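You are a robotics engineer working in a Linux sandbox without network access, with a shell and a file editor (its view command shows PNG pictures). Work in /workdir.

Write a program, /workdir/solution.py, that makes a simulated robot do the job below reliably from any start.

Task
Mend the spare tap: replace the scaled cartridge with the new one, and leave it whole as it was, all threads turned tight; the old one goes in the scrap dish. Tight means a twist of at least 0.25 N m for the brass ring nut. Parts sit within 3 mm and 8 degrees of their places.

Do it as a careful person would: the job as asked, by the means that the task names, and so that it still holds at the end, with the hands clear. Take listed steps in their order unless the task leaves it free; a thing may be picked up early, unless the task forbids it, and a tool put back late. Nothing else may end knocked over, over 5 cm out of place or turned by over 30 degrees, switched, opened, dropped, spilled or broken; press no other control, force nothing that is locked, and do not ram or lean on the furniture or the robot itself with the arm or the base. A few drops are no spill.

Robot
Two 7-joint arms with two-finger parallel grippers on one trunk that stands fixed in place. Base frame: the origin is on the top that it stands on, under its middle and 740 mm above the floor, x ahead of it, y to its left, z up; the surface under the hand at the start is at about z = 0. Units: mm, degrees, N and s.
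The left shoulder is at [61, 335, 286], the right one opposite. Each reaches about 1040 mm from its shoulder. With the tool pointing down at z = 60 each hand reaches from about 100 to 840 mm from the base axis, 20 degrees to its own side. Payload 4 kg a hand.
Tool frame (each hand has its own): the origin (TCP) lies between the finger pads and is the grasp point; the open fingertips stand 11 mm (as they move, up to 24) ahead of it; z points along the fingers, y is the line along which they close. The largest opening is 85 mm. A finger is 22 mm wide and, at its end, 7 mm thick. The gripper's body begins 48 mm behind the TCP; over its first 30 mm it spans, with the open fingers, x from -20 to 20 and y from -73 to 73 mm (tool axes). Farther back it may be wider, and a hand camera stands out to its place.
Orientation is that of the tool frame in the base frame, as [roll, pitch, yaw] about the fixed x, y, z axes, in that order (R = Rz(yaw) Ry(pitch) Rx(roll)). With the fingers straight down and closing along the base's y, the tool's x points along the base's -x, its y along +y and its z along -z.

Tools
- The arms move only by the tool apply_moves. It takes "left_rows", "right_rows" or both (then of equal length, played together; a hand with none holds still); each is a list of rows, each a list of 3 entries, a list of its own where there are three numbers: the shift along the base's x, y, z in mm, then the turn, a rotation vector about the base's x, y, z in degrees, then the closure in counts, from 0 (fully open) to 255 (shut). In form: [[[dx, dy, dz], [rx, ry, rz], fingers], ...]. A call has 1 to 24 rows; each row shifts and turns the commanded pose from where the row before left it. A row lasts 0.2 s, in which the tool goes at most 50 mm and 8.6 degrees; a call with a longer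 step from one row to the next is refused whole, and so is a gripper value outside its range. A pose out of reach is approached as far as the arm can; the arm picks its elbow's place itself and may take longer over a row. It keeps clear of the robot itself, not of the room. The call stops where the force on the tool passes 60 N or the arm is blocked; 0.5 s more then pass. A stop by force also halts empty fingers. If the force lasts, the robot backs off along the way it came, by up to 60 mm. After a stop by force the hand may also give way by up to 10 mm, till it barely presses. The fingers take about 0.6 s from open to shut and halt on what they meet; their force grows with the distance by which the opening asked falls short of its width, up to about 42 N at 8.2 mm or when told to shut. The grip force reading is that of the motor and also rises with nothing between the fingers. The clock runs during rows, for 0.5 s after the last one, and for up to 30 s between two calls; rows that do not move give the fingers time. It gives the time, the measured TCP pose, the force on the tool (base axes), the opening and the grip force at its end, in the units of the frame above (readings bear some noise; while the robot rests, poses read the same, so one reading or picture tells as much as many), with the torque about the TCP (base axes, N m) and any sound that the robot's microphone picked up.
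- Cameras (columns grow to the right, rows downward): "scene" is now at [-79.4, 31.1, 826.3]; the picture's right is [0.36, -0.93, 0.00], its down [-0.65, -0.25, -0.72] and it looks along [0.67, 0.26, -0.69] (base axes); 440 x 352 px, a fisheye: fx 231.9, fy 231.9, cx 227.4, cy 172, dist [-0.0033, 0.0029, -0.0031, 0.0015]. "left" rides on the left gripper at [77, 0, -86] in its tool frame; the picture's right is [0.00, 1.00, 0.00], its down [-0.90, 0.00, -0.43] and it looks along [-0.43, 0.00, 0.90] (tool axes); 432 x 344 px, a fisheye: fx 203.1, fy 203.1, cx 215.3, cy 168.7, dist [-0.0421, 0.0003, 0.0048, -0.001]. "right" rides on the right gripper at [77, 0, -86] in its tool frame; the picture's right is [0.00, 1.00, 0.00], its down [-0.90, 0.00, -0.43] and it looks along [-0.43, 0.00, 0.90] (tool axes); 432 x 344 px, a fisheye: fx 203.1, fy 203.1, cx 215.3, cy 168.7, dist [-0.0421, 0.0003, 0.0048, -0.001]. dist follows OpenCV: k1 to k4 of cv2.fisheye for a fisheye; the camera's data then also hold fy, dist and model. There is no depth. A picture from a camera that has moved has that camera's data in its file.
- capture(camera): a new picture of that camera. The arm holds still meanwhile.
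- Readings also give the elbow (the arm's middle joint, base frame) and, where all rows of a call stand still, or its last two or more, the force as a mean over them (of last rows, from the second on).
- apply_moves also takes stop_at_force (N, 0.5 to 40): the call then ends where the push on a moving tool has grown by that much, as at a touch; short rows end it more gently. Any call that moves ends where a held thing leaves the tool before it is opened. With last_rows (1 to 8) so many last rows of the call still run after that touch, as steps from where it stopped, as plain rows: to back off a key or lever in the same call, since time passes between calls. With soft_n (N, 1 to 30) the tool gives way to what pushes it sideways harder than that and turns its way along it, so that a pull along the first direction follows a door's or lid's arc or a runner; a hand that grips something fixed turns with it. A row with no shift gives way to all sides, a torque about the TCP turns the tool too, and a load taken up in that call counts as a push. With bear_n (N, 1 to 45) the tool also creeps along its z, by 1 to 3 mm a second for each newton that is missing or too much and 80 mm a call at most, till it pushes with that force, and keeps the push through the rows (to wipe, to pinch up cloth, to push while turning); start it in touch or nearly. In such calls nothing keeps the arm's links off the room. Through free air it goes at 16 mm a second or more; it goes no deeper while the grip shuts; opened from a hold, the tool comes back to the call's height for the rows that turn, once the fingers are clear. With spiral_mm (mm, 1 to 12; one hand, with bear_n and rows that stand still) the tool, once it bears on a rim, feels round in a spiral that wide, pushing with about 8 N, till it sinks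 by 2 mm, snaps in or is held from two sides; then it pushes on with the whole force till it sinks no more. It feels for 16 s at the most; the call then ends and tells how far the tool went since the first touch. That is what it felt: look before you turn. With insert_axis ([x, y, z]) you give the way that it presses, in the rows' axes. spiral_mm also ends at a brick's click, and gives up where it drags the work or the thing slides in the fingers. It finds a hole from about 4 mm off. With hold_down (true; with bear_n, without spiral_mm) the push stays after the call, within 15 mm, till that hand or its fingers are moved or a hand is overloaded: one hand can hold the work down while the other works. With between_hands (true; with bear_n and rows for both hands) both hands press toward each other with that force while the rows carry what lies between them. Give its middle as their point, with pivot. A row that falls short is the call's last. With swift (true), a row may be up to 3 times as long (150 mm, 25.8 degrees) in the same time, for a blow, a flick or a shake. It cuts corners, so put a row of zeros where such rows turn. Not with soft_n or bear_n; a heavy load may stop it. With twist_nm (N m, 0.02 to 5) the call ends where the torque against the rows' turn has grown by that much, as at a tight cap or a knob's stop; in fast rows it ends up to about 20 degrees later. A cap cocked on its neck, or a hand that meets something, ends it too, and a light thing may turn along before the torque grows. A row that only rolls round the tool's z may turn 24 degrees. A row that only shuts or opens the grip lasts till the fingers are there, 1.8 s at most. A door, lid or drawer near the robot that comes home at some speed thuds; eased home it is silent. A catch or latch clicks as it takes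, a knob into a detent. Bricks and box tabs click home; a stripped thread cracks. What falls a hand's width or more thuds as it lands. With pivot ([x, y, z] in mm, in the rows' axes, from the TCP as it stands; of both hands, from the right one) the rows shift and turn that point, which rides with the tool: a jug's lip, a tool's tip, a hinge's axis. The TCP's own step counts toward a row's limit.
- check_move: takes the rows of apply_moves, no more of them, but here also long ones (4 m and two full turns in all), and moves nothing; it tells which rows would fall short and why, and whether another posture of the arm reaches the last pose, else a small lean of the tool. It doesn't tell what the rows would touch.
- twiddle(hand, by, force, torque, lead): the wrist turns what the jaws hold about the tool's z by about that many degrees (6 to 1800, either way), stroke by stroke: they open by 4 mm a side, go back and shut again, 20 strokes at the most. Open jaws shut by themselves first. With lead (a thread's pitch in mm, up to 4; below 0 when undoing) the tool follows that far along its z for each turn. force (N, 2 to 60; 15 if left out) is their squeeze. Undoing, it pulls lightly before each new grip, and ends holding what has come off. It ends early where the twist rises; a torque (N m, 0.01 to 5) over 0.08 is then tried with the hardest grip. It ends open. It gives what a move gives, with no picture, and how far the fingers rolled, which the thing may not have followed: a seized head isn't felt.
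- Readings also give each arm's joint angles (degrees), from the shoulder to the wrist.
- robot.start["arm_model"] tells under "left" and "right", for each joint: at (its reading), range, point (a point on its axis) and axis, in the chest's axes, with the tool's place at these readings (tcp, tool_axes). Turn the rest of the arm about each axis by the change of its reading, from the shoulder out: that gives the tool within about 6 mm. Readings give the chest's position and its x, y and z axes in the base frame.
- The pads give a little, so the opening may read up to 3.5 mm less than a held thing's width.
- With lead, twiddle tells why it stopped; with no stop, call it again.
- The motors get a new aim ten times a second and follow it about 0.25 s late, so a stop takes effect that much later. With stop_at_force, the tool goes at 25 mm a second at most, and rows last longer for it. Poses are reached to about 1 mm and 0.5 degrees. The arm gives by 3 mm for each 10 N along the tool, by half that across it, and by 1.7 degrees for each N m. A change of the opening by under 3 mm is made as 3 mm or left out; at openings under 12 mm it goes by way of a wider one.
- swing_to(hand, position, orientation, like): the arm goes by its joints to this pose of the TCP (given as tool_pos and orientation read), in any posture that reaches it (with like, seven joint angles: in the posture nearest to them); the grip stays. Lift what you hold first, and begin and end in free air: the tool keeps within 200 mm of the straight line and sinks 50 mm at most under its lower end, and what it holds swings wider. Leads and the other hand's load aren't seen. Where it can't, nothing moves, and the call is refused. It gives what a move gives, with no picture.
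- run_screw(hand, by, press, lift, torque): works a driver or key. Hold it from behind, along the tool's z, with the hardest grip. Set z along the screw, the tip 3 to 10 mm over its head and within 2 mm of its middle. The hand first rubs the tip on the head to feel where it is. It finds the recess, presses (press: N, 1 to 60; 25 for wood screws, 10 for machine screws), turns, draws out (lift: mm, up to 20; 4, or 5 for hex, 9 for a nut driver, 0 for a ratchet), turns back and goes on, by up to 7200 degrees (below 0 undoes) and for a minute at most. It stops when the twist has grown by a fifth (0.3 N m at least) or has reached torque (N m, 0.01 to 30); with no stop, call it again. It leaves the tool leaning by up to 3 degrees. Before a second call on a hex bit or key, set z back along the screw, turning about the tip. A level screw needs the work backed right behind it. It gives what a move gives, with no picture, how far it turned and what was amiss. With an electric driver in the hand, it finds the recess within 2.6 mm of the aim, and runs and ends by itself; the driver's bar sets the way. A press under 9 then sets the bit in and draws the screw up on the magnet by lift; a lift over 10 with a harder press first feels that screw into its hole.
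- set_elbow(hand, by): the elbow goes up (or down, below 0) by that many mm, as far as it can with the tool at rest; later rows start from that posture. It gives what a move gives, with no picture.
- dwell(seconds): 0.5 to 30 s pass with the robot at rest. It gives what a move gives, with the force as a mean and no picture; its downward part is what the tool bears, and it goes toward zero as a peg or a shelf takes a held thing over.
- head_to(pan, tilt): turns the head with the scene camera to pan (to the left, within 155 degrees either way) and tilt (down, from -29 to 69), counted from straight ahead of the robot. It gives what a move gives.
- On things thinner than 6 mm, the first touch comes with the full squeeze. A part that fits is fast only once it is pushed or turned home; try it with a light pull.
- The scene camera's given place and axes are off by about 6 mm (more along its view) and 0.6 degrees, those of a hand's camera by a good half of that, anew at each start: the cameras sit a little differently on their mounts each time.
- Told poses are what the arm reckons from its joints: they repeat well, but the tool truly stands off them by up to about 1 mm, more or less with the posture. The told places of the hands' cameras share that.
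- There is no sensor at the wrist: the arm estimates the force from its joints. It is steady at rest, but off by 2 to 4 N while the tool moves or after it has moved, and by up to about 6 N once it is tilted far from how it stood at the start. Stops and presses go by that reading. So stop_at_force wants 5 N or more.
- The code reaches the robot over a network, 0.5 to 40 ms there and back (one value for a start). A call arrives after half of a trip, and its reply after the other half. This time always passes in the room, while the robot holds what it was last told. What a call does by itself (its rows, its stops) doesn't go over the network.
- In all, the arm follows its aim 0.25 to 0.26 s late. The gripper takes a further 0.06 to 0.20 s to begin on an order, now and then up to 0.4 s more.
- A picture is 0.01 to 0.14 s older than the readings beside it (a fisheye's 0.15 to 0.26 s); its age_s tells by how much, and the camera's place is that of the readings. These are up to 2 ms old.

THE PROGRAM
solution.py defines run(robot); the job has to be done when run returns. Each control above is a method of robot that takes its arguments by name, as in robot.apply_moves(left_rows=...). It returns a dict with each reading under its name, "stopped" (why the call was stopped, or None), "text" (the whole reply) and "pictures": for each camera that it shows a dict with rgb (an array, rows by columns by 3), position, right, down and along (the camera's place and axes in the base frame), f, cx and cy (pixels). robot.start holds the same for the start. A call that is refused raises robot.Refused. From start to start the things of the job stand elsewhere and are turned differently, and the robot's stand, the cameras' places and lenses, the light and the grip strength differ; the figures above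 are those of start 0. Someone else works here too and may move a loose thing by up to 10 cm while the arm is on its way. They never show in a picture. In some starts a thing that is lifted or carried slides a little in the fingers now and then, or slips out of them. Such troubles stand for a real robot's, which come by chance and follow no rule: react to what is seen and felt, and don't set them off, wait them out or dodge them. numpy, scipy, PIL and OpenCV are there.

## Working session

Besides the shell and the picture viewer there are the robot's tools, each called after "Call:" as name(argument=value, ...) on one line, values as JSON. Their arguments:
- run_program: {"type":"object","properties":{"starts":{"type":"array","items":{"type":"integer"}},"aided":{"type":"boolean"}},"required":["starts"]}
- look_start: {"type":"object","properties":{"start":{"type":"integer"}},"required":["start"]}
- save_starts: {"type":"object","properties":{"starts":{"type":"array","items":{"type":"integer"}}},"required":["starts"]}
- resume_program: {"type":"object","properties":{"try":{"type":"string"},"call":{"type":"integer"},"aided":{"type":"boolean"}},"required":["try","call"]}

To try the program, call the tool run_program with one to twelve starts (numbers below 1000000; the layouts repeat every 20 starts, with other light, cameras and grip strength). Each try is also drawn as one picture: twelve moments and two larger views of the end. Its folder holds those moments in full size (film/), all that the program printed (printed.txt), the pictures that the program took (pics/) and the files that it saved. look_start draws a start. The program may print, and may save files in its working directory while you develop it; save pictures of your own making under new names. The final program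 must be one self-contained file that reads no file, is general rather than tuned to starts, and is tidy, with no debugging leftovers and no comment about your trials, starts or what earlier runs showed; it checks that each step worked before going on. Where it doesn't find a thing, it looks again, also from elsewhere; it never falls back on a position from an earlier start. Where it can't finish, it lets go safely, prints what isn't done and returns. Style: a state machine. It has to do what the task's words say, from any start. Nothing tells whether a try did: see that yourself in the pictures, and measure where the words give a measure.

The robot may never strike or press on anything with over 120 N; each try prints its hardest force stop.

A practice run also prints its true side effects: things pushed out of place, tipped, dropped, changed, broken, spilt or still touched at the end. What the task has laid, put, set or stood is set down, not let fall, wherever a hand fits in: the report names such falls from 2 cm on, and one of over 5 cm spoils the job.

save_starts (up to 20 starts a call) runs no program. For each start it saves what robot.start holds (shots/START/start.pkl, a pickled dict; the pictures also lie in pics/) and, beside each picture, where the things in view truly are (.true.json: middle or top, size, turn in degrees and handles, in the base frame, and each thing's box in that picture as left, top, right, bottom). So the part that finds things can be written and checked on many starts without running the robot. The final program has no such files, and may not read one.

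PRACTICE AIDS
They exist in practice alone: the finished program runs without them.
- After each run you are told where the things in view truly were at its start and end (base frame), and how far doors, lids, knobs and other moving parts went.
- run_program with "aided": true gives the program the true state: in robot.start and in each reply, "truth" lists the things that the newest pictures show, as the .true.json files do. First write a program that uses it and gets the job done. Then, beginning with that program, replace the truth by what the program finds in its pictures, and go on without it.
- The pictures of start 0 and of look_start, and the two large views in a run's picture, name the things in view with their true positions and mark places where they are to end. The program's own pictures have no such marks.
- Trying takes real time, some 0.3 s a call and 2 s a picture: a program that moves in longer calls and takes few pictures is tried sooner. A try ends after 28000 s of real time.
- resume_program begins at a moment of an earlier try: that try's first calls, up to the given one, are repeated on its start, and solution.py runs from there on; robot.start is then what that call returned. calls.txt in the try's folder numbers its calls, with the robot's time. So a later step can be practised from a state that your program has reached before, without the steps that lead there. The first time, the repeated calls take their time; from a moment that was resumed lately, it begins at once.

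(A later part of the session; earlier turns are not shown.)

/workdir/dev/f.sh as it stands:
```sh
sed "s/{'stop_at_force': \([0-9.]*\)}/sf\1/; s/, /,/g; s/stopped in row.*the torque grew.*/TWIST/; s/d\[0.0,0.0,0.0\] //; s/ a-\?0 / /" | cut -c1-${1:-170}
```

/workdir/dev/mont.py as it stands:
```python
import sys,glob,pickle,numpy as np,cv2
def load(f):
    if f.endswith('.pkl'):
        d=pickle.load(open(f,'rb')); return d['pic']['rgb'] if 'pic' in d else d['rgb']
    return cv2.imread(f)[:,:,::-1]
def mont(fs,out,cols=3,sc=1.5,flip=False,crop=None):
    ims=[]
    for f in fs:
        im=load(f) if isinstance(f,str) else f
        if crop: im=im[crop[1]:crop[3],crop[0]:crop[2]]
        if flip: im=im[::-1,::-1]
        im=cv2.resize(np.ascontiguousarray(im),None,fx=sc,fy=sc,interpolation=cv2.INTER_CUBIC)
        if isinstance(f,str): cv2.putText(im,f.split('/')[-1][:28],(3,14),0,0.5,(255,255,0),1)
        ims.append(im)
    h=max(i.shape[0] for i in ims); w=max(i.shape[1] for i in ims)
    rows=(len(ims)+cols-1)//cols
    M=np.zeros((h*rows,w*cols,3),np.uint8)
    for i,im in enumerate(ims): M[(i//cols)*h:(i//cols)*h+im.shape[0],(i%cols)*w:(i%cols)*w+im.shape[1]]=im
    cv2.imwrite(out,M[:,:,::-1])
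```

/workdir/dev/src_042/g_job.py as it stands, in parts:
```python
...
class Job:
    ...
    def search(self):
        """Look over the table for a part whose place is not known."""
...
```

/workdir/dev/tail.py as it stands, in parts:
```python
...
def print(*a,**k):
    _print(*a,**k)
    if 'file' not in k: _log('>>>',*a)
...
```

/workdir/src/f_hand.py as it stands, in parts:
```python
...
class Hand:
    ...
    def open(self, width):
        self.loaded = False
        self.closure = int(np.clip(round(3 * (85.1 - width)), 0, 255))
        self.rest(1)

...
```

Call:
run_program(starts=[434,435,436,437,438,439,440,441,442,443,444,445], aided=true)

```text
start 434: the program ran to its end; ended at 745 s after 452 calls; force stops 0; side effects: none; picture: runs/043_start434/film.png
truly, at the start (base frame, mm): spare mixer tap middle [293.0, 24.0, 52.0], turned -40.0 degrees; new cartridge middle [252.0, 250.0, 41.0], turned -112.0 degrees; chrome dome cover middle [267.0, 46.0, 111.0], turned -40.0 degrees; mixer handle middle [293.0, 24.0, 149.0], turned -40.0 degrees; scrap dish top [286.0, -271.0, 4.0], turned -83.0 degrees; spare tap leaflet middle [530.0, -6.0, 133.0], turned -92.0 degrees; scrap dish middle [286.0, -271.0, 13.0], turned -83.0 degrees
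truly, at the end (base frame, mm): spare mixer tap middle [293.0, 22.0, 52.0], turned -39.0 degrees; new cartridge middle [267.0, 45.0, 113.0], turned -135.0 degrees; chrome dome cover middle [266.0, 45.0, 111.0], turned -135.0 degrees; mixer handle middle [293.0, 23.0, 149.0], turned -39.0 degrees; scaled cartridge middle [285.0, -273.0, 37.0], turned -164.0 degrees; scrap dish top [286.0, -271.0, 4.0], turned -83.0 degrees; spare tap leaflet middle [530.0, -6.0, 133.0], turned -92.0 degrees; cartridge board middle [276.0, 260.0, 4.0], turned -90.0 degrees
take_off (dome cover): the part slipped out of the fingers
take_off (ring nut): the part slipped out of the fingers
The ring nut took a twist of 0.59 N m.
fetch (dome cover): the part slipped out of the fingers
The tap is mended.
real 1274 calls 449

start 435: the program ran to its end; ended at 993 s after 626 calls; force stops 0; side effects: tap cartridge old was dropped, not set down; picture: runs/043_start435/film.png
truly, at the start (base frame, mm): spare mixer tap middle [213.0, 18.0, 52.0], turned -125.0 degrees; new cartridge middle [253.0, 209.0, 41.0], turned -136.0 degrees; chrome dome cover middle [233.0, 46.0, 111.0], turned -125.0 degrees; mixer handle middle [213.0, 18.0, 149.0], turned -125.0 degrees; scrap dish top [361.0, -231.0, 4.0], turned -108.0 degrees; spare tap leaflet middle [578.0, -27.0, 133.0], turned -95.0 degrees; scrap dish middle [361.0, -231.0, 13.0], turned -108.0 degrees; cartridge board middle [283.0, 259.0, 4.0], turned -68.0 degrees
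truly, at the end (base frame, mm): spare mixer tap middle [215.0, 17.0, 52.0], turned -126.0 degrees; new cartridge middle [235.0, 46.0, 113.0], turned -50.0 degrees; chrome dome cover middle [235.0, 45.0, 111.0], turned 166.0 degrees; mixer handle middle [215.0, 17.0, 149.0], turned -125.0 degrees; scaled cartridge middle [355.0, -233.0, 37.0], turned -165.0 degrees; scrap dish top [361.0, -231.0, 4.0], turned -108.0 degrees; cartridge board middle [283.0, 259.0, 4.0], turned -68.0 degrees; coarse filter middle [-15.0, -105.0, 30.0], turned -96.0 degrees; spare tap leaflet middle [578.0, -27.0, 133.0], turned -95.0 degrees; mill crank middle [-15.0, 175.0, 13.0], turned -178.0 degrees; scrap dish middle [361.0, -231.0, 13.0], turned -108.0 degrees
take_off (handle): the part slipped out of the fingers
pick_off (handle): it is not on the tap
park (dome cover): the part slipped out of the fingers
scrap (scaled cartridge): the part slipped out of the fingers
offer (new cartridge): the part slipped out of the fingers
The ring nut took a twist of 0.67 N m.
The tap is mended.
real 1552 calls 622

start 436: the program ran to its end; ended at 1050 s after 681 calls; force stops 0; side effects: tap nut was dropped, not set down; tap cartridge was dropped, not set down; picture: runs/043_start436/film.png
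truly, at the start (base frame, mm): spare mixer tap middle [275.0, 36.0, 52.0], turned -152.0 degrees; new cartridge middle [417.0, 232.0, 41.0], turned 115.0 degrees; chrome dome cover middle [306.0, 52.0, 111.0], turned -152.0 degrees; mixer handle middle [276.0, 36.0, 149.0], turned -152.0 degrees; scrap dish top [412.0, -253.0, 4.0], turned -84.0 degrees; scrap dish middle [412.0, -253.0, 13.0], turned -84.0 degrees; spare tap leaflet middle [621.0, -44.0, 133.0], turned -85.0 degrees
truly, at the end (base frame, mm): spare mixer tap middle [275.0, 36.0, 52.0], turned -152.0 degrees; new cartridge middle [306.0, 52.0, 113.0], turned -133.0 degrees; chrome dome cover middle [306.0, 52.0, 111.0], turned 125.0 degrees; mixer handle middle [276.0, 36.0, 149.0], turned -153.0 degrees; scaled cartridge middle [416.0, -252.0, 37.0], turned -166.0 degrees; scrap dish top [412.0, -253.0, 4.0], turned -84.0 degrees; cartridge board middle [385.0, 259.0, 4.0], turned -88.0 degrees; spare tap leaflet middle [621.0, -44.0, 133.0], turned -85.0 degrees; coarse filter middle [35.0, -105.0, 30.0], turned -95.0 degrees; mill crank middle [35.0, 175.0, 13.0], turned -178.0 degrees
park (ring nut): the part slipped out of the fingers
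fetch (new cartridge): the part slipped out of the fingers
fetch (ring nut): the part slipped out of the fingers
The ring nut took a twist of 0.81 N m.
fetch (dome cover): the part slipped out of the fingers
The tap is mended.
real 1632 calls 677

start 437: the program ran to its end; ended at 1184 s after 736 calls; force stops 0; side effects: none; picture: runs/043_start437/film.png
truly, at the start (base frame, mm): spare mixer tap middle [391.0, -108.0, 52.0], turned -71.0 degrees; new cartridge middle [356.0, 189.0, 41.0], turned -159.0 degrees; chrome dome cover middle [380.0, -76.0, 111.0], turned -71.0 degrees; mixer handle middle [391.0, -108.0, 149.0], turned -71.0 degrees; scrap dish top [345.0, -324.0, 4.0], turned -86.0 degrees; spare tap leaflet middle [617.0, -119.0, 133.0], turned -95.0 degrees; cartridge board middle [338.0, 133.0, 4.0], turned -71.0 degrees; scrap dish middle [345.0, -324.0, 13.0], turned -86.0 degrees
truly, at the end (base frame, mm): spare mixer tap middle [391.0, -108.0, 52.0], turned -71.0 degrees; new cartridge middle [380.0, -76.0, 113.0], turned -58.0 degrees; chrome dome cover middle [379.0, -75.0, 111.0], turned -167.0 degrees; mixer handle middle [390.0, -108.0, 149.0], turned -71.0 degrees; scaled cartridge middle [347.0, -324.0, 37.0], turned -149.0 degrees; scrap dish top [345.0, -324.0, 4.0], turned -86.0 degrees; spare tap leaflet middle [617.0, -119.0, 133.0], turned -95.0 degrees; cartridge board middle [338.0, 133.0, 4.0], turned -71.0 degrees; scrap dish middle [345.0, -324.0, 13.0], turned -86.0 degrees
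take_off (handle): the part slipped out of the fingers
pick_off (handle): it is not on the tap
take_off (dome cover): the part slipped out of the fingers
scrap (scaled cartridge): the part slipped out of the fingers
fetch (scaled cartridge): the part slipped out of the fingers
offer (new cartridge): the part slipped out of the fingers
fetch (new cartridge): the fingers did not close on it
fetch (new cartridge): the fingers did not close on it
The ring nut took a twist of 0.55 N m.
fetch (dome cover): the part slipped out of the fingers
fetch (dome cover): the part slipped out of the fingers
The tap is mended.
real 1692 calls 732

start 438: the program ran to its end; ended at 403 s after 196 calls; force stops 2, the hardest at 62 N; side effects: none; picture: runs/043_start438/film.png
truly, at the start (base frame, mm): spare mixer tap middle [230.0, 44.0, 52.0], turned -90.0 degrees; new cartridge middle [323.0, 254.0, 41.0], turned 90.0 degrees; chrome dome cover middle [230.0, 79.0, 111.0], turned -90.0 degrees; mixer handle middle [230.0, 44.0, 149.0], turned -90.0 degrees; scrap dish top [362.0, -189.0, 4.0], turned -109.0 degrees; spare tap leaflet middle [570.0, -68.0, 133.0], turned -86.0 degrees; scrap dish middle [362.0, -189.0, 13.0], turned -109.0 degrees; cartridge board middle [281.0, 251.0, 4.0], turned -77.0 degrees
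truly, at the end (base frame, mm): spare mixer tap middle [230.0, 44.0, 52.0], turned -90.0 degrees; new cartridge middle [323.0, 254.0, 41.0], turned 90.0 degrees; chrome dome cover middle [230.0, 79.0, 111.0], turned -91.0 degrees; mixer handle middle [60.0, 6.0, 20.0], turned -70.0 degrees; scaled cartridge middle [230.0, 79.0, 113.0], turned -90.0 degrees; scrap dish top [362.0, -189.0, 4.0], turned -109.0 degrees; cartridge board middle [281.0, 251.0, 4.0], turned -77.0 degrees; spare tap leaflet middle [570.0, -68.0, 133.0], turned -86.0 degrees
take_off (handle): the part slipped out of the fingers
pick_off (handle): the arm was stopped: stopped in row 1 (right hand): the force on the tool passed its limit at 60 N (the readings are from after the stop); the commanded pose is now the measured one
pick_off (handle): the arm was stopped: stopped in row 1 (right hand): the force on the tool passed its limit at 62 N (the readings are from after the stop); the commanded pose is now the measured one
pick_off (handle): it is not on the tap
search (handle): it is not to be seen
fetch (handle): it is not where it was
search (handle): it is not to be seen
search (handle): it is not to be seen
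search (handle): it is not to be seen
search (handle): it is not to be seen
search (handle): it is not to be seen
Not done: the handle is not found.
Not done: the scaled cartridge is in the tap.
Not done: the new cartridge is on the table.
real 662 calls 195

start 439: the program ran to its end; ended at 585 s after 355 calls; force stops 0; side effects: none; picture: runs/043_start439/film.png
truly, at the start (base frame, mm): spare mixer tap middle [394.0, -9.0, 52.0], turned -91.0 degrees; new cartridge middle [367.0, 237.0, 41.0], turned -178.0 degrees; chrome dome cover middle [395.0, 26.0, 111.0], turned -91.0 degrees; mixer handle middle [394.0, -8.0, 149.0], turned -91.0 degrees; scrap dish top [356.0, -203.0, 4.0], turned -112.0 degrees; spare tap leaflet middle [616.0, -63.0, 133.0], turned -85.0 degrees; scrap dish middle [356.0, -203.0, 13.0], turned -112.0 degrees; cartridge board middle [400.0, 207.0, 4.0], turned -106.0 degrees
truly, at the end (base frame, mm): spare mixer tap middle [394.0, -9.0, 52.0], turned -91.0 degrees; new cartridge middle [395.0, 26.0, 113.0], turned 121.0 degrees; chrome dome cover middle [395.0, 26.0, 111.0], turned 170.0 degrees; mixer handle middle [394.0, -8.0, 149.0], turned -92.0 degrees; scaled cartridge middle [357.0, -203.0, 37.0], turned -155.0 degrees; scrap dish top [356.0, -203.0, 4.0], turned -112.0 degrees; spare tap leaflet middle [616.0, -63.0, 133.0], turned -85.0 degrees; cartridge board middle [400.0, 207.0, 4.0], turned -106.0 degrees; scrap dish middle [356.0, -203.0, 13.0], turned -112.0 degrees
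The ring nut took a twist of 0.77 N m.
The tap is mended.
real 969 calls 355

start 440: the program ran to its end; ended at 802 s after 496 calls; force stops 0; side effects: none; picture: runs/043_start440/film.png
truly, at the start (base frame, mm): spare mixer tap middle [243.0, 8.0, 52.0], turned -122.0 degrees; new cartridge middle [409.0, 259.0, 41.0], turned -110.0 degrees; chrome dome cover middle [262.0, 38.0, 111.0], turned -122.0 degrees; mixer handle middle [244.0, 9.0, 149.0], turned -122.0 degrees; scrap dish top [318.0, -264.0, 4.0], turned -115.0 degrees; scrap dish middle [318.0, -264.0, 13.0], turned -115.0 degrees; spare tap leaflet middle [612.0, 29.0, 133.0], turned -84.0 degrees
truly, at the end (base frame, mm): spare mixer tap middle [246.0, 8.0, 52.0], turned -124.0 degrees; new cartridge middle [266.0, 37.0, 113.0], turned 159.0 degrees; chrome dome cover middle [265.0, 37.0, 111.0], turned -98.0 degrees; mixer handle middle [246.0, 8.0, 149.0], turned -124.0 degrees; scaled cartridge middle [318.0, -263.0, 37.0], turned -165.0 degrees; scrap dish top [318.0, -264.0, 4.0], turned -115.0 degrees; cartridge board middle [355.0, 259.0, 4.0], turned -99.0 degrees; coarse filter middle [35.0, -105.0, 30.0], turned -95.0 degrees; spare tap leaflet middle [612.0, 29.0, 133.0], turned -84.0 degrees; mill crank middle [35.0, 175.0, 13.0], turned -178.0 degrees; scrap dish middle [318.0, -264.0, 13.0], turned -115.0 degrees
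take_off (dome cover): the part slipped out of the fingers
take_off (ring nut): the part slipped out of the fingers
take_off (scaled cartridge): the part slipped out of the fingers
fetch (new cartridge): the part slipped out of the fingers
The ring nut took a twist of 0.63 N m.
fetch (dome cover): the fingers did not close on it
The tap is mended.
real 1214 calls 493

start 441: the program ran to its end; ended at 738 s after 466 calls; force stops 0; side effects: none; picture: runs/043_start441/film.png
truly, at the start (base frame, mm): spare mixer tap middle [279.0, -74.0, 52.0], turned -59.0 degrees; new cartridge middle [307.0, 182.0, 41.0], turned -118.0 degrees; chrome dome cover middle [261.0, -44.0, 111.0], turned -59.0 degrees; mixer handle middle [279.0, -74.0, 149.0], turned -59.0 degrees; scrap dish top [292.0, -314.0, 4.0], turned -117.0 degrees; cartridge board middle [330.0, 160.0, 4.0], turned -64.0 degrees; spare tap leaflet middle [575.0, -144.0, 133.0], turned -94.0 degrees; scrap dish middle [292.0, -314.0, 13.0], turned -117.0 degrees
truly, at the end (base frame, mm): spare mixer tap middle [276.0, -74.0, 52.0], turned -57.0 degrees; new cartridge middle [257.0, -44.0, 113.0], turned -150.0 degrees; chrome dome cover middle [257.0, -45.0, 111.0], turned -135.0 degrees; mixer handle middle [277.0, -73.0, 149.0], turned -56.0 degrees; scaled cartridge middle [285.0, -312.0, 37.0], turned -176.0 degrees; scrap dish top [292.0, -314.0, 4.0], turned -117.0 degrees; cartridge board middle [330.0, 160.0, 4.0], turned -64.0 degrees; spare tap leaflet middle [575.0, -144.0, 133.0], turned -94.0 degrees; scrap dish middle [292.0, -314.0, 13.0], turned -117.0 degrees; coarse filter middle [-15.0, -205.0, 30.0], turned -95.0 degrees; mill crank middle [-15.0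, 75.0, 13.0], turned -178.0 degrees
take_off (dome cover): the part slipped out of the fingers
fetch (ring nut): the part slipped out of the fingers
The ring nut took a twist of 0.56 N m.
fetch (dome cover): the part slipped out of the fingers
The tap is mended.
real 1189 calls 463

start 442: the program ran to its end; ended at 694 s after 432 calls; force stops 0; side effects: none; picture: runs/043_start442/film.png
truly, at the start (base frame, mm): spare mixer tap middle [291.0, 27.0, 52.0], turned -116.0 degrees; new cartridge middle [267.0, 287.0, 41.0], turned 57.0 degrees; chrome dome cover middle [306.0, 58.0, 111.0], turned -116.0 degrees; mixer handle middle [291.0, 27.0, 149.0], turned -116.0 degrees; scrap dish top [300.0, -264.0, 4.0], turned -80.0 degrees; spare tap leaflet middle [531.0, 58.0, 133.0], turned -90.0 degrees; scrap dish middle [300.0, -264.0, 13.0], turned -80.0 degrees
truly, at the end (base frame, mm): spare mixer tap middle [291.0, 27.0, 52.0], turned -116.0 degrees; new cartridge middle [307.0, 58.0, 113.0], turned -43.0 degrees; chrome dome cover middle [306.0, 58.0, 111.0], turned 163.0 degrees; mixer handle middle [292.0, 27.0, 149.0], turned -116.0 degrees; scaled cartridge middle [311.0, -261.0, 37.0], turned -164.0 degrees; scrap dish top [300.0, -264.0, 4.0], turned -80.0 degrees; spare tap leaflet middle [531.0, 58.0, 133.0], turned -90.0 degrees; cartridge board middle [201.0, 271.0, 4.0], turned -108.0 degrees
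offer (ring nut): the part slipped out of the fingers
The ring nut took a twist of 0.75 N m.
fetch (dome cover): the part slipped out of the fingers
fetch (handle): the part slipped out of the fingers
The tap is mended.
real 1108 calls 428

start 443: the program ran to its end; ended at 729 s after 446 calls; force stops 0; side effects: none; picture: runs/043_start443/film.png
truly, at the start (base frame, mm): spare mixer tap middle [212.0, 24.0, 52.0], turned -42.0 degrees; new cartridge middle [256.0, 199.0, 41.0], turned 129.0 degrees; chrome dome cover middle [186.0, 47.0, 111.0], turned -42.0 degrees; mixer handle middle [212.0, 25.0, 149.0], turned -42.0 degrees; scrap dish top [313.0, -220.0, 4.0], turned -94.0 degrees; spare tap leaflet middle [523.0, -42.0, 133.0], turned -87.0 degrees; cartridge board middle [305.0, 250.0, 4.0], turned -84.0 degrees
truly, at the end (base frame, mm): spare mixer tap middle [212.0, 24.0, 52.0], turned -41.0 degrees; new cartridge middle [186.0, 47.0, 113.0], turned -129.0 degrees; chrome dome cover middle [186.0, 47.0, 111.0], turned -98.0 degrees; mixer handle middle [212.0, 25.0, 149.0], turned -40.0 degrees; scaled cartridge middle [312.0, -216.0, 37.0], turned -157.0 degrees; scrap dish top [313.0, -220.0, 4.0], turned -94.0 degrees; cartridge board middle [305.0, 250.0, 4.0], turned -84.0 degrees; spare tap leaflet middle [523.0, -42.0, 133.0], turned -87.0 degrees; coarse filter middle [-65.0, -105.0, 30.0], turned -96.0 degrees; mill crank middle [-65.0, 175.0, 13.0], turned -178.0 degrees; scrap dish middle [313.0, -220.0, 13.0], turned -94.0 degrees
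fetch (new cartridge): the part slipped out of the fingers
The ring nut took a twist of 0.63 N m.
fetch (dome cover): the part slipped out of the fingers
The tap is mended.
real 1147 calls 444

start 444: the program ran to its end; ended at 778 s after 481 calls; force stops 0; side effects: none; picture: runs/043_start444/film.png
truly, at the start (base frame, mm): spare mixer tap middle [249.0, 45.0, 52.0], turned -119.0 degrees; new cartridge middle [401.0, 278.0, 41.0], turned -140.0 degrees; chrome dome cover middle [266.0, 75.0, 111.0], turned -119.0 degrees; mixer handle middle [249.0, 45.0, 149.0], turned -119.0 degrees; scrap dish top [388.0, -219.0, 4.0], turned -87.0 degrees; spare tap leaflet middle [640.0, -57.0, 133.0], turned -87.0 degrees; scrap dish middle [388.0, -219.0, 13.0], turned -87.0 degrees
truly, at the end (base frame, mm): spare mixer tap middle [249.0, 45.0, 52.0], turned -119.0 degrees; new cartridge middle [265.0, 76.0, 113.0], turned 125.0 degrees; chrome dome cover middle [265.0, 76.0, 111.0], turned 142.0 degrees; mixer handle middle [248.0, 46.0, 149.0], turned -120.0 degrees; scaled cartridge middle [389.0, -219.0, 37.0], turned -159.0 degrees; scrap dish top [388.0, -219.0, 4.0], turned -87.0 degrees; cartridge board middle [371.0, 271.0, 4.0], turned -99.0 degrees; mill crank middle [35.0, 175.0, 13.0], turned -178.0 degrees; coarse filter middle [35.0, -105.0, 30.0], turned -95.0 degrees
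take_off (ring nut): the part slipped out of the fingers
fetch (new cartridge): the part slipped out of the fingers
fetch (ring nut): the part slipped out of the fingers
The ring nut took a twist of 0.72 N m.
The tap is mended.
real 1215 calls 478

start 445: the program ran to its end; ended at 1262 s after 796 calls; force stops 0; side effects: none; picture: runs/043_start445/film.png
truly, at the start (base frame, mm): spare mixer tap middle [430.0, -9.0, 52.0], turned -101.0 degrees; new cartridge middle [328.0, 231.0, 41.0], turned -155.0 degrees; chrome dome cover middle [437.0, 26.0, 111.0], turned -101.0 degrees; mixer handle middle [430.0, -8.0, 149.0], turned -101.0 degrees; scrap dish top [377.0, -261.0, 4.0], turned -115.0 degrees; cartridge board middle [375.0, 193.0, 4.0], turned -102.0 degrees; spare tap leaflet middle [639.0, -31.0, 133.0], turned -91.0 degrees; scrap dish middle [377.0, -261.0, 13.0], turned -115.0 degrees
truly, at the end (base frame, mm): spare mixer tap middle [430.0, -8.0, 52.0], turned -101.0 degrees; new cartridge middle [437.0, 26.0, 113.0], turned 143.0 degrees; chrome dome cover middle [436.0, 26.0, 111.0], turned 166.0 degrees; mixer handle middle [430.0, -8.0, 149.0], turned -101.0 degrees; scaled cartridge middle [381.0, -264.0, 37.0], turned -167.0 degrees; scrap dish top [377.0, -261.0, 4.0], turned -115.0 degrees; spare tap leaflet middle [639.0, -31.0, 133.0], turned -91.0 degrees; cartridge board middle [375.0, 193.0, 4.0], turned -102.0 degrees; scrap dish middle [377.0, -261.0, 13.0], turned -115.0 degrees
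take_off (handle): the part slipped out of the fingers
pick_off (handle): it is not on the tap
hand_over (handle): the left hand misses the lever
park (ring nut): the part slipped out of the fingers
fetch (new cartridge): the part slipped out of the fingers
fetch (ring nut): the part slipped out of the fingers
The ring nut took a twist of 0.76 N m.
The tap is mended.
real 1795 calls 792
```

```bash
cd /workdir; grep -c "leant" runs/043*/log.txt; python3 - <<'E'
import re,glob,numpy as np
for f in sorted(glob.glob('runs/043*/log.txt')):
    w=(0,'')
    for l in open(f):
        m=re.search(r' j \[(-?\d+), (-?\d+),',l)
        if m and ' L ' not in l:
            y=-335+420*np.sin(np.radians(int(m[2])))*np.sin(np.radians(int(m[1])))
            if y<w[0]: w=(y,l[:60])
    print(f,round(w[0]),w[1])
E
sed -n 20,110p runs/043_start438/log.txt | bash dev/f.sh 200
```

```text
runs/043_start434/log.txt:0
runs/043_start435/log.txt:0
runs/043_start436/log.txt:0
runs/043_start437/log.txt:0
runs/043_start438/log.txt:0
runs/043_start439/log.txt:0
runs/043_start440/log.txt:0
runs/043_start441/log.txt:0
runs/043_start442/log.txt:0
runs/043_start443/log.txt:0
runs/043_start444/log.txt:0
runs/043_start445/log.txt:0
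runs/043_start434/log.txt -459 356 581 fetch:dome d[0.0, 0.0, 0.0] a90 g51  p [421.8, -386.
runs/043_start435/log.txt -497 556 896 fetch:dome d[0.0, 0.0, 0.0] a90 g51  p [479.1, -404.
runs/043_start436/log.txt -455 390 607 stand_up:ring d[0.0, 0.0, -47.2] a0 g255 {'stop_at_f
runs/043_start437/log.txt -428 715 1161 straighten:handle d[21.8, -66.4, 0.0] a-7 g0  p [40
runs/043_start438/log.txt -349 8 15 survey: d[0.1, -420.3, 19.7] a-50 g0  p [329.5, -230.0,
runs/043_start439/log.txt -409 202 335 fetch:ring d[0.0, 0.0, 191.0] a-0 g255  p [235.8, -1
runs/043_start440/log.txt -357 430 707 fetch:dome d[0.0, 0.0, 183.0] a0 g255  p [469.1, -20
runs/043_start441/log.txt -396 446 715 straighten:handle d[39.7, -58.1, 0.0] a-6 g0  p [295
runs/043_start442/log.txt -449 315 514 fetch:dome d[0.0, 0.0, 0.0] a90 g51  p [455.1, -343.
runs/043_start443/log.txt -459 401 663 fetch:handle d[74.4, -135.7, -0.1] a-6 g21  p [427.9
runs/043_start444/log.txt -368 236 385 fetch:new d[0.0, 0.0, 0.0] a90 g102  p [510.7, -406.
runs/043_start445/log.txt -497 249 427 park:ring d[0.0, 0.0, -47.9] a0 g255 {'stop_at_force
   TRUE handle [230.0,44.0,149.0] yaw -90.0 tilt 0
   TAP moved 0.57 [230.6,79.1] [0.6,0.1]
29 50 take_off:handle d[0.6,-0.6,-16.6] g39  p [230.3,78.8,198.9] F [-0.3,0.3,1.3] Tz -0.08 w 72.2 j [51,26,-24,12]  
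   TRUE handle [230.0,44.0,149.0] yaw -90.0 tilt 0
   TAP moved 0.65 [230.1,79.5] [0.1,0.5]
31 52 take_off:handle d[0.0,0.0,-42.9] g39 sf7.0 p [230.6,78.7,155.2] F [1.0,-0.9,3.0] Tz -0.02 w 72.2 j [52,30,-22,10]  
   TRUE handle [230.0,44.0,149.0] yaw -90.0 tilt 0
   TAP moved 0.09 [230.2,79.4] [0.2,0.4]
33 53 take_off:handle d[-0.4,0.7,0.8] g39  p [230.2,79.7,156.5] F [-0.4,-0.5,2.8] Tz -0.09 w 72.2 j [52,30,-22,10]  
34 55 take_off:handle g255  p [229.8,79.7,156.6] F [0.1,-0.5,2.7] Tz -0.11 w 48.0 j [52,30,-22,10]  
35 56 take_off:handle d[0.0,0.0,16.0] g255 sf22 p [229.9,79.4,172.9] F [-0.6,-0.7,-2.2] Tz -0.25 w 48.0 j [52,28,-23,10]  ['heard: pop']
>>> INJECTED SLIP
37 60 take_off:handle d[0,0,0] g255  p [229.9,79.9,193.5] F [-0.3,0.2,1.8] Tz -0.06 w 0.0 j [51,27,-24,11]  
>>> take_off (handle): the part slipped out of the fingers
38 61 recover:handle g207  p [229.9,80.0,193.5] F [-0.3,0.2,1.9] Tz -0.08 w 16.0 j [51,27,-24,11]  
39 61 recover:handle d[0.0,0.0,21.5] g207  p [229.9,79.9,215.4] F [-1.0,0.3,-0.8] Tz -0.13 w 16.0 j [51,25,-24,12]  
40 63 search:handle g0  p [230.1,79.7,215.2] F [0.1,0.7,0.4] Tz -0.02 w 85.0 j [51,26,-24,12]  
41 66 search:handle d[19.9,-79.7,134.8] a80 g0  p [250.0,0.4,350.5] F [-1.1,1.4,-0.5] Tz -0.28 w 84.6 j [28,13,-40,101]  
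   TRUE handle [230.0,12.0,114.0] yaw -90.0 tilt 41
   FOUND handle [([315.5,238.8,8.0],90,90,0.17),([291.3,66.0,12.0],0,0,0.0)] 1.3s
43 73 search:handle d[80.0,-0.4,-20.5] a-160 g0  p [328.8,0.6,330.3] F [0.1,0.5,0.5] Tz 0.01 w 84.6 j [42,17,-12,-44]  
   TRUE handle [230.0,12.0,114.0] yaw -90.0 tilt 41
   FOUND handle [([328.2,232.3,8.0],79,270,0.23)] 1.0s
45 78 search:handle d[1.1,172.2,-0.3] a145 g0  p [330.9,172.4,330.4] F [0.5,-0.7,0.0] Tz -0.02 w 84.6 j [47,42,-39,80]  
46 80 search:handle d[0.1,17.2,-0.0] a15 g0  p [330.7,189.7,330.1] F [0.7,-1.2,0.4] Tz -0.09 w 85.0 j [49,45,-41,94]  
   TRUE handle [230.0,12.0,114.0] yaw -90.0 tilt 41
   FOUND handle [([277.3,147.6,12.0],-165,90,0.36),([312.7,249.8,8.0],-20,270,0.12),([137.6,477.8,8.0],-105,270,0.09)] 3.6s
48 87 search:handle d[-0.7,-419.7,19.9] a-50 g0  p [329.8,-230.9,350.2] F [-0.1,2.3,0.0] Tz -0.15 w 84.6 j [-9,-3,-27,103]  
   TRUE handle [230.0,12.0,114.0] yaw -90.0 tilt 41
   FOUND handle [([300.7,41.3,12.0],-105,270,0.29),([192.1,-49.9,8.0],15,90,0.08)] 1.5s
50 89 pick_off:handle g0  p [329.9,-230.7,350.1] F [-0.2,2.3,0.0] Tz -0.16 w 84.6 j [-9,-3,-27,103]  
51 90 pick_off:handle d[-55.4,172.3,-75.1] a-17 g0  p [274.1,-57.8,274.4] F [0.3,-3.3,-0.9] Tz -0.02 w 84.6 j [24,10,-32,45]  
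52 92 pick_off:handle d[-44.3,137.8,-60.0] a-14 g0  p [229.6,79.8,215.2] F [0.7,-0.6,-0.3] Tz -0.1 w 85.0 j [47,27,-30,9]  
   TRUE handle [230.0,12.0,114.0] yaw -90.0 tilt 41
   TAP moved 0.15 [230.2,79.6] [0.2,0.6]
54 93 pick_off:handle d[0.6,-0.2,-10.2] g0  p [230.5,79.2,205.1] F [-0.1,1.2,1.9] Tz 0.0 w 85.0 j [47,27,-30,8]  
   TRUE handle [230.0,12.0,114.0] yaw -90.0 tilt 41
   TAP moved 0.29 [230.4,79.6] [0.4,0.6]
56 94 pick_off:handle d[-0.1,0.4,-0.1] g0  p [230.3,80.2,205.1] F [0.9,0.7,0.4] Tz -0.08 w 84.6 j [47,27,-30,9]  
57 97 pick_off:handle d[0.0,0.0,-49.1] g0 sf7.0 p [230.8,80.5,155.6] F [1.7,-0.3,0.4] Tz 0.02 w 84.6 j [48,31,-28,6]  
58 98 pick_off:handle g255  p [230.0,80.5,156.2] F [-0.4,0.3,0.5] Tz -0.04 w 10.1 j [48,31,-28,6]  
59 100 pick_off:handle g0  p [230.8,80.3,156.2] F [0.1,0.2,-0.4] Tz -0.02 w 84.6 j [48,31,-28,7]  
60 103 pick_off:handle d[-0.4,-0.7,48.8] a-90 g0  p [230.9,78.7,205.7] F [1.2,-0.2,-0.9] Tz -0.19 w 84.6 j [63,24,-6,-71]  
61 106 pick_off:handle d[0.0,0.0,-49.7] g0 sf7.0 p [230.7,79.0,155.3] F [0.8,-0.2,1.9] Tz -0.03 w 84.6 j [63,28,-6,-71]  
62 107 pick_off:handle g255  p [230.0,67.0,178.9] F [2.2,-0.8,1.4] Tz -0.25 w 0.0 j [64,26,-6,-72] STOP ['stopped in row 1 (right hand): the force on the tool passed its limit at 60 N (the readings ar
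>>> pick_off (handle): the arm was stopped: stopped in row 1 (right hand): the force on the tool passed its limit at 60 N (the readings are from after the stop); the commanded pose is now the measured
63 108 recover:handle g207  p [230.2,67.0,179.0] F [1.4,-0.3,1.3] Tz -0.16 w 16.0 j [63,26,-6,-72]  
64 109 recover:handle d[0.0,0.0,36.0] g207  p [230.7,67.0,216.0] F [1.3,-0.2,-0.1] Tz -0.13 w 16.0 j [62,22,-6,-70]  
65 111 recover:handle d[0.0,0.0,134.0] g207  p [230.3,66.9,349.2] F [-2.0,-2.0,-1.0] Tz -0.15 w 16.0 j [62,16,-7,-70]  
66 122.3 SWING right [350.3,-135.6,439.8] [28.5,5.3,-5.8,76.6,0.5,98.0,145.8] None
67 124 pick_off:handle g0  p [350.3,-135.6,439.8] F [0.3,0.5,-0.4] Tz -0.04 w 85.0 j [28,5,-6,146]  
68 126 pick_off:handle d[-64.5,115.9,-121.0] a-49 g0  p [285.7,-18.4,319.0] F [0.0,-0.5,-1.5] Tz 0.01 w 85.0 j [50,11,-5,76]  
69 128 pick_off:handle d[-55.3,99.3,-103.8] a-42 g0  p [230.6,80.4,214.7] F [-0.9,0.4,0.2] Tz -0.1 w 85.0 j [66,24,-2,22]  
   TRUE handle [226.0,6.0,112.0] yaw -94.0 tilt 37
   TAP moved 0.47 [230.0,79.5] [0.0,0.5]
71 129 pick_off:handle d[-0.6,-0.9,-9.7] g0  p [229.5,80.2,205.7] F [-0.5,-0.5,1.5] Tz -0.06 w 85.0 j [66,24,-2,21]  
   TRUE handle [226.0,6.0,112.0] yaw -94.0 tilt 37
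   TAP moved 0.25 [230.1,79.3] [0.1,0.3]
73 130 pick_off:handle d[0.6,-0.9,-0.7] g0  p [230.0,79.2,204.9] F [0.1,-0.2,0.6] Tz 0.03 w 85.0 j [66,24,-2,22]  
74 133 pick_off:handle d[0.0,0.0,-48.9] g0 sf7.0 p [230.4,78.8,155.7] F [1.2,-0.6,2.9] Tz -0.13 w 85.0 j [66,28,-2,22]  
75 134 pick_off:handle g255  p [230.1,78.8,155.7] F [0.7,-1.1,2.8] Tz -0.15 w 10.1 j [66,28,-2,21]  
76 135 pick_off:handle g0  p [230.4,78.7,155.7] F [1.6,-1.1,2.8] Tz -0.15 w 85.0 j [66,28,-2,21]  
77 139 pick_off:handle d[-0.3,0.6,49.3] a-90 g0  p [230.3,78.9,204.9] F [-0.2,-0.9,-0.3] Tz -0.39 w 85.0 j [83,24,22,-58]  
78 141 pick_off:handle d[0.0,0.0,-48.9] g0 sf7.0 p [230.4,79.1,156.0] F [-1.0,1.1,1.3] Tz -0.09 w 85.0 j [82,28,20,-57]  
79 143 pick_off:handle g255  p [231.4,62.8,180.1] F [-0.1,-1.0,1.6] Tz -0.09 w 0.0 j [82,26,22,-58] STOP ['stopped in row 1 (right hand): the force on the tool passed its limit at 62 N (the readings a
>>> pick_off (handle): the arm was stopped: stopped in row 1 (right hand): the force on the tool passed its limit at 62 N (the readings are from after the stop); the commanded pose is now the measured
80 144 recover:handle g207  p [230.5,63.1,179.5] F [-1.6,0.0,1.4] Tz 0.01 w 16.0 j [82,26,21,-58]  
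81 145 recover:handle d[0.0,0.0,35.5] g207  p [229.9,62.6,215.2] F [0.5,-1.0,0.4] Tz -0.04 w 16.0 j [82,22,22,-58]  
82 146 pick_off:handle g0  p [229.9,62.6,214.9] F [0.5,-1.1,0.4] Tz -0.05 w 85.0 j [82,22,22,-58]  
83 150 pick_off:handle d[0.2,16.7,0.1] a90 g0  p [229.9,80.2,214.6] F [-1.2,-1.2,1.0] Tz -0.16 w 84.6 j [68,23,1,22]  
   TRUE handle [60.0,6.0,20.0] yaw -70.0 tilt 101
   TAP moved 0.15 [230.1,79.4] [0.1,0.4]
85 151 pick_off:handle d[0.2,-0.8,-9.6] g0  p [230.3,78.7,205.3] F [-1.4,-0.5,1.2] Tz -0.04 w 84.6 j [68,24,1,22]  
   TRUE handle [60.0,6.0,20.0] yaw -70.0 tilt 101
   TAP moved 0.36 [230.2,79.8] [0.2,0.8]
87 152 pick_off:handle d[-0.1,1.1,-0.3] g0  p [230.6,79.9,204.5] F [-1.6,0.1,0.9] Tz -0.02 w 84.6 j [68,24,1,23]  
88 155 pick_off:handle d[0.0,0.0,-48.5] g0 sf7.0 p [230.2,79.9,156.6] F [0.8,0.2,1.8] Tz -0.04 w 84.6 j [67,28,0,23]  
89 156 pick_off:handle g255  p [230.0,79.8,156.5] F [0.2,-2.1,0.8] Tz -0.17 w 10.1 j [67,28,0,23]  
90 157 pick_off:handle g0  p [230.2,80.2,156.6] F [0.8,-0.7,0.9] Tz -0.18 w 84.6 j [67,28,0,23]  
91 161 pick_off:handle d[-0.0,-0.4,48.4] a-90 g0  p [230.3,80.0,205.5] F [1.0,-0.9,0.0] Tz -0.24 w 84.6 j [84,25,23,-57]  
92 163 pick_off:handle d[0.0,0.0,-49.5] g0 sf7.0 p [230.4,79.8,154.8] F [0.8,0.0,1.5] Tz 0.06 w 84.6 j [83,29,23,-55]  
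93 164 pick_off:handle g255  p [230.3,78.6,154.7] F [0.3,-2.2,3.0] Tz 0.03 w 10.1 j [83,29,23,-55]  
94 166 pick_off:handle g0  p [230.1,79.7,154.3] F [0.2,-1.0,2.4] Tz -0.02 w 85.0 j [83,29,23,-55]  
95 169 pick_off:handle d[0.1,0.1,50.7] a90 g0  p [230.3,80.6,206.2] F [1.8,0.0,-0.8] Tz -0.15 w 85.0 j [68,24,2,23]  
96 171 pick_off:handle d[0.0,0.0,-38.2] g0 sf7.0 p [230.4,79.9,167.2] F [1.7,0.8,2.2] Tz 0.02 w 85.0 j [68,27,1,23]  
97 173 pick_off:handle g255  p [230.8,80.7,169.8] F [0.4,0.3,5.9] Tz -0.12 w 0.0 j [68,27,1,23]  
98 175 pick_off:handle g0  p [230.8,80.5,169.6] F [0.4,0.3,2.0] Tz -0.12 w 84.6 j [68,27,1,23]  
99 178 pick_off:handle d[-0.6,-0.7,35.4] a-90 g0  p [230.7,78.8,202.6] F [-1.6,-0.6,-0.5] Tz -0.12 w 84.6 j [83,25,23,-57]  
100 180 pick_off:handle d[0.0,0.0,-22.6] g0 sf7.0 p [230.6,78.7,180.0] F [1.0,-0.8,0.9] Tz 0.03 w 84.6 j [83,26,22,-56]  
101 181 pick_off:handle g255  p [230.6,78.7,180.0] F [1.0,-0.9,1.0] Tz 0.04 w 0.0 j [83,26,22,-56]  
102 182 pick_off:handle g0  p [230.6,78.7,180.0] F [1.1,-0.8,1.0] Tz 0.02 w 85.0 j [83,26,22,-56]  
```

View /workdir/runs/043_start438/film.png

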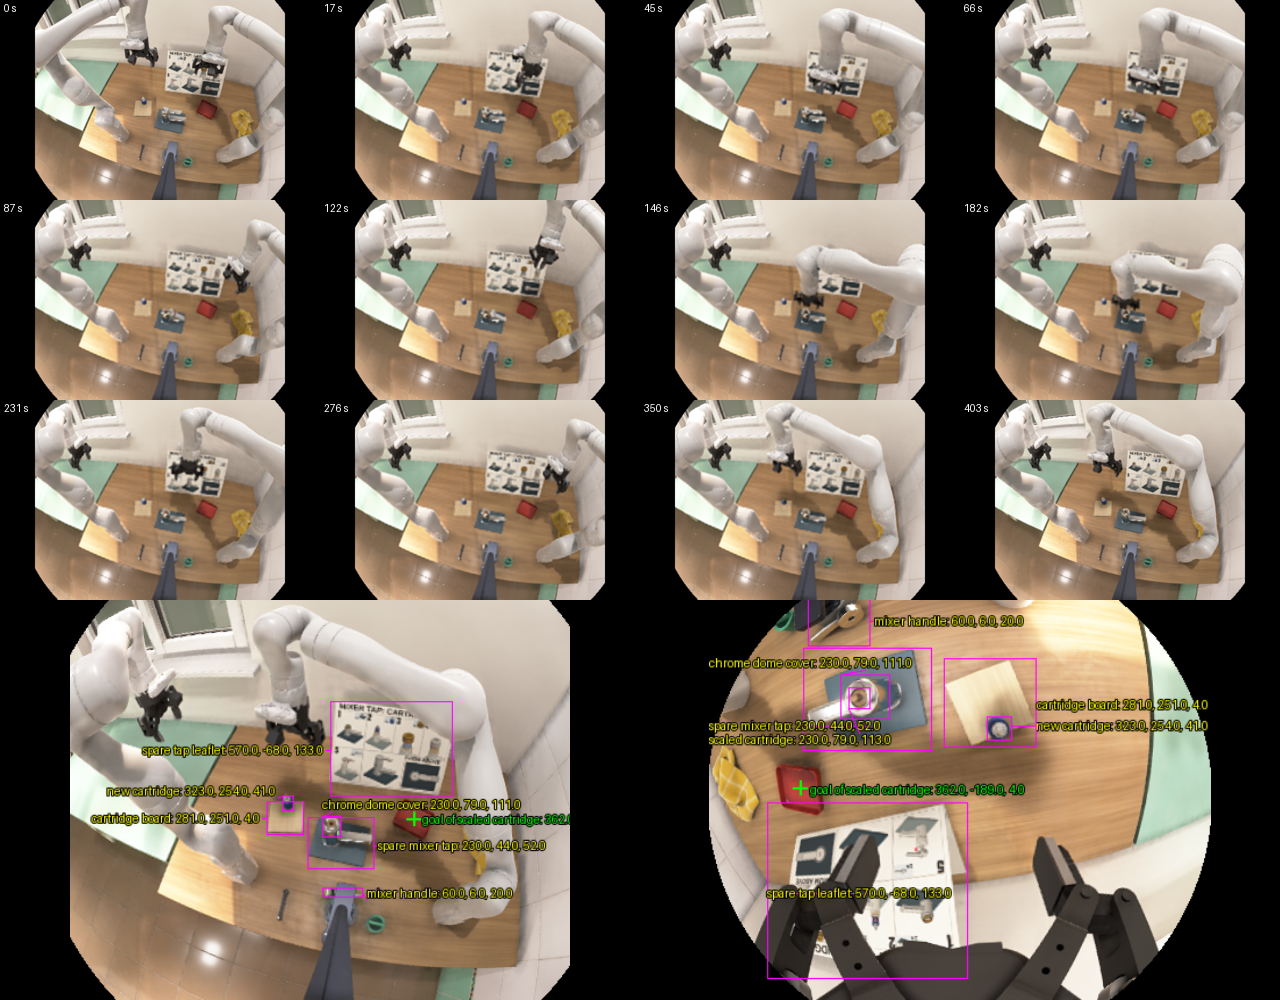

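```bash
cd /workdir; cat dev/v.py; ls runs/043_start438/*.pkl | head -40; sed -n 110,175p runs/043_start438/log.txt | bash dev/f.sh 170 | grep -v "search:handle d"
```

```text
import sys; sys.path.insert(0,'/workdir/dev')
from mont import *
import argparse
a=argparse.ArgumentParser(); a.add_argument('f',nargs='+'); a.add_argument('-o',default='pics/a.png'); a.add_argument('-c',type=int,default=3); a.add_argument('-s',type=float,default=1.3); a.add_argument('-n',action='store_true'); a.add_argument('-r',type=int,nargs=4)
x=a.parse_args(); mont(x.f,x.o,x.c,x.s,not x.n,x.r)
runs/043_start438/start.pkl
runs/043_start438/v005_survey_.pkl
runs/043_start438/v007_survey_.pkl
runs/043_start438/v009_survey_.pkl
runs/043_start438/v012_survey_.pkl
runs/043_start438/v014_calibrate_.pkl
runs/043_start438/v016_calibrate_.pkl
runs/043_start438/v018_calibrate_.pkl
runs/043_start438/v020_calibrate_.pkl
runs/043_start438/v022_calibrate_.pkl
runs/043_start438/v025_search_new.pkl
runs/043_start438/v028_take_off_handle.pkl
runs/043_start438/v030_take_off_handle.pkl
runs/043_start438/v032_take_off_handle.pkl
runs/043_start438/v042_search_handle.pkl
runs/043_start438/v044_search_handle.pkl
runs/043_start438/v047_search_handle.pkl
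runs/043_start438/v049_search_handle.pkl
runs/043_start438/v053_pick_off_handle.pkl
runs/043_start438/v055_pick_off_handle.pkl
runs/043_start438/v070_pick_off_handle.pkl
runs/043_start438/v072_pick_off_handle.pkl
runs/043_start438/v084_pick_off_handle.pkl
runs/043_start438/v086_pick_off_handle.pkl
runs/043_start438/v109_search_handle.pkl
runs/043_start438/v112_search_handle.pkl
runs/043_start438/v114_search_handle.pkl
runs/043_start438/v116_search_handle.pkl
runs/043_start438/v120_search_handle.pkl
runs/043_start438/v122_search_handle.pkl
runs/043_start438/v124_search_handle.pkl
runs/043_start438/v126_search_handle.pkl
runs/043_start438/v134_fetch_handle.pkl
runs/043_start438/v136_fetch_handle.pkl
runs/043_start438/v142_search_handle.pkl
runs/043_start438/v145_search_handle.pkl
runs/043_start438/v147_search_handle.pkl
runs/043_start438/v149_search_handle.pkl
runs/043_start438/v153_search_handle.pkl
runs/043_start438/v155_search_handle.pkl
102 182 pick_off:handle g0  p [230.6,78.7,180.0] F [1.1,-0.8,1.0] Tz 0.02 w 85.0 j [83,26,22,-56]  
>>> pick_off (handle): it is not on the tap
103 183 recover:handle g0  p [230.6,78.7,179.9] F [1.0,-0.8,1.0] Tz 0.03 w 85.0 j [83,26,22,-56]  
104 184 recover:handle d[0.0,0.0,35.1] g0  p [230.5,78.5,214.6] F [-0.4,0.8,-0.4] Tz -0.09 w 85.0 j [84,24,23,-58]  
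105 186 recover:handle d[0.0,0.0,135.4] g0  p [230.0,78.4,350.3] F [1.3,0.0,0.0] Tz -0.01 w 85.0 j [85,18,25,-60]  
106 196.8 SWING right [350.3,-135.0,439.6] [34.5,5.3,1.0,76.6,-0.2,98.2,146.2] None
107 198 search:handle g0  p [350.3,-134.9,439.5] F [0.6,0.7,1.3] Tz -0.05 w 85.0 j [34,5,1,146]  
   TRUE handle [60.0,6.0,20.0] yaw -70.0 tilt 101
   FOUND handle [([300.9,43.9,12.0],-105,270,0.31),([192.1,-48.7,8.0],15,90,0.08),([273.9,-534.7,8.0],77,270,0.01)] 1.9s
   TRUE handle [60.0,6.0,20.0] yaw -70.0 tilt 101
   FOUND handle [([212.3,125.3,12.0],17,90,0.29),([132.8,-209.4,0.0],-148,90,0.05),([67.5,-43.4,0.0],0,0,0.0)] 1.8s
   TRUE handle [60.0,6.0,20.0] yaw -70.0 tilt 101
   FOUND handle [([28.5,172.9,0.0],135,90,0.05),([77.0,-33.4,0.0],-14,270,0.04)] 1.1s
   TRUE handle [60.0,6.0,20.0] yaw -70.0 tilt 101
   FOUND handle [([262.3,147.7,12.0],-165,90,0.33),([317.7,238.5,8.0],-163,270,0.19),([92.8,-241.3,0.0],-120,90,0.08)] 3.3s
>>> search (handle): it is not to be seen
117 221 recover:handle g0  p [329.7,189.8,329.5] F [1.7,-1.1,1.0] Tz -0.11 w 85.0 j [54,43,-24,100]  
118 222 search:handle g0  p [329.7,189.7,329.5] F [1.7,-1.1,0.9] Tz -0.1 w 85.0 j [54,43,-24,100]  
   TRUE handle [60.0,6.0,20.0] yaw -70.0 tilt 101
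   FOUND handle [([278.0,147.6,12.0],-165,90,0.34),([61.7,-35.0,0.0],-122,90,0.07),([90.3,-243.9,0.0],-118,90,0.07)] 2.6s
   TRUE handle [60.0,6.0,20.0] yaw -70.0 tilt 101
   FOUND handle [([217.3,125.9,12.0],16,90,0.28),([147.3,-212.6,0.0],-150,90,0.07)] 1.4s
   TRUE handle [60.0,6.0,20.0] yaw -70.0 tilt 101
   FOUND handle [([28.2,173.0,0.0],135,90,0.06),([80.6,-34.6,0.0],-14,270,0.04)] 1.1s
   TRUE handle [60.0,6.0,20.0] yaw -70.0 tilt 101
   FOUND handle [([301.7,45.0,8.0],-105,270,0.31),([193.3,-48.6,8.0],15,90,0.08),([272.1,-534.3,8.0],79,270,0.01)] 1.8s
   GRIP 375 10.0 30.0 None end worth 9.7 tried 1
128 245 fetch:handle g93  p [330.0,-230.3,349.9] F [-0.4,1.5,1.0] Tz 0.02 w 54.2 j [22,-3,2,100]  
130 246 fetch:handle d[-20.8,151.2,-54.0] a-42 g93  p [308.3,-77.5,295.6] F [-1.6,-1.4,-0.3] Tz 0.0 w 54.2 j [36,8,-11,31]  
131 249 fetch:handle d[-27.8,201.5,-71.9] a-56 g93  p [281.3,123.7,223.4] F [0.1,-1.9,1.9] Tz -0.11 w 54.2 j [61,31,-5,-44]  
132 250 fetch:handle d[-3.5,25.2,-9.0] a-7 g93  p [277.3,148.6,215.1] F [-0.1,0.3,2.5] Tz -0.01 w 54.2 j [64,34,-3,-52]  
133 251 fetch:handle d[0.7,-1.0,-0.1] g93  p [278.6,147.3,215.1] F [0.8,0.2,1.4] Tz -0.04 w 54.2 j [58,39,-5,-46]  
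   TRUE handle [60.0,6.0,20.0] yaw -70.0 tilt 101
   FOUND handle [([271.5,143.3,8.0],-165,90,0.25),([274.2,142.6,12.0],-165,90,0.24),([316.4,210.2,8.0],110,90,0.13)] 3.4s
135 256 fetch:handle d[-38.6,-10.5,30.0] g93  p [239.7,135.9,245.7] F [0.0,-1.6,0.2] Tz -0.21 w 54.2 j [61,34,-6,-50]  
   TRUE handle [60.0,6.0,20.0] yaw -70.0 tilt 101
   FOUND handle [([267.4,142.0,12.0],-165,90,0.21),([303.9,218.3,8.0],75,270,0.08),([306.1,218.4,8.0],77,270,0.08)] 3.9s
>>> fetch (handle): it is not where it was
137 260 recover:handle g45  p [239.8,136.0,245.4] F [-0.1,-1.6,0.3] Tz -0.22 w 70.6 j [61,34,-6,-50]  
138 262 recover:handle d[0.0,0.0,104.6] g45  p [239.5,137.2,349.9] F [1.0,-0.7,-0.5] Tz -0.17 w 70.6 j [61,32,-6,-52]  
139 272.6 SWING right [350.2,-134.8,439.3] [30.6,5.5,-3.5,76.4,0.2,98.3,146.1] None
140 274 search:handle g0  p [350.2,-134.8,439.3] F [0.1,1.6,-0.1] Tz -0.15 w 85.0 j [31,6,-4,146]  
   TRUE handle [60.0,6.0,20.0] yaw -70.0 tilt 101
   FOUND handle [([300.8,42.1,12.0],-105,270,0.3),([192.7,-48.6,8.0],15,90,0.08),([273.4,-534.4,8.0],-91,90,0.02)] 1.9s
   TRUE handle [60.0,6.0,20.0] yaw -70.0 tilt 101
   FOUND handle [([209.9,123.2,12.0],20,90,0.28),([130.3,-213.9,0.0],-149,90,0.04),([63.7,-37.2,0.0],-2,270,0.03)] 1.9s
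   TRUE handle [60.0,6.0,20.0] yaw -70.0 tilt 101
   FOUND handle [([78.8,-36.4,0.0],-13,270,0.05)] 0.6s
   TRUE handle [60.0,6.0,20.0] yaw -70.0 tilt 101
   FOUND handle [([278.5,146.4,12.0],-165,90,0.36),([310.3,253.1,8.0],47,90,0.1),([88.2,-247.7,0.0],-119,90,0.09)] 3.0s
>>> search (handle): it is not to be seen
150 297 recover:handle g0  p [329.9,189.7,329.8] F [0.1,0.3,1.9] Tz -0.15 w 85.0 j [54,42,-24,100]  
```

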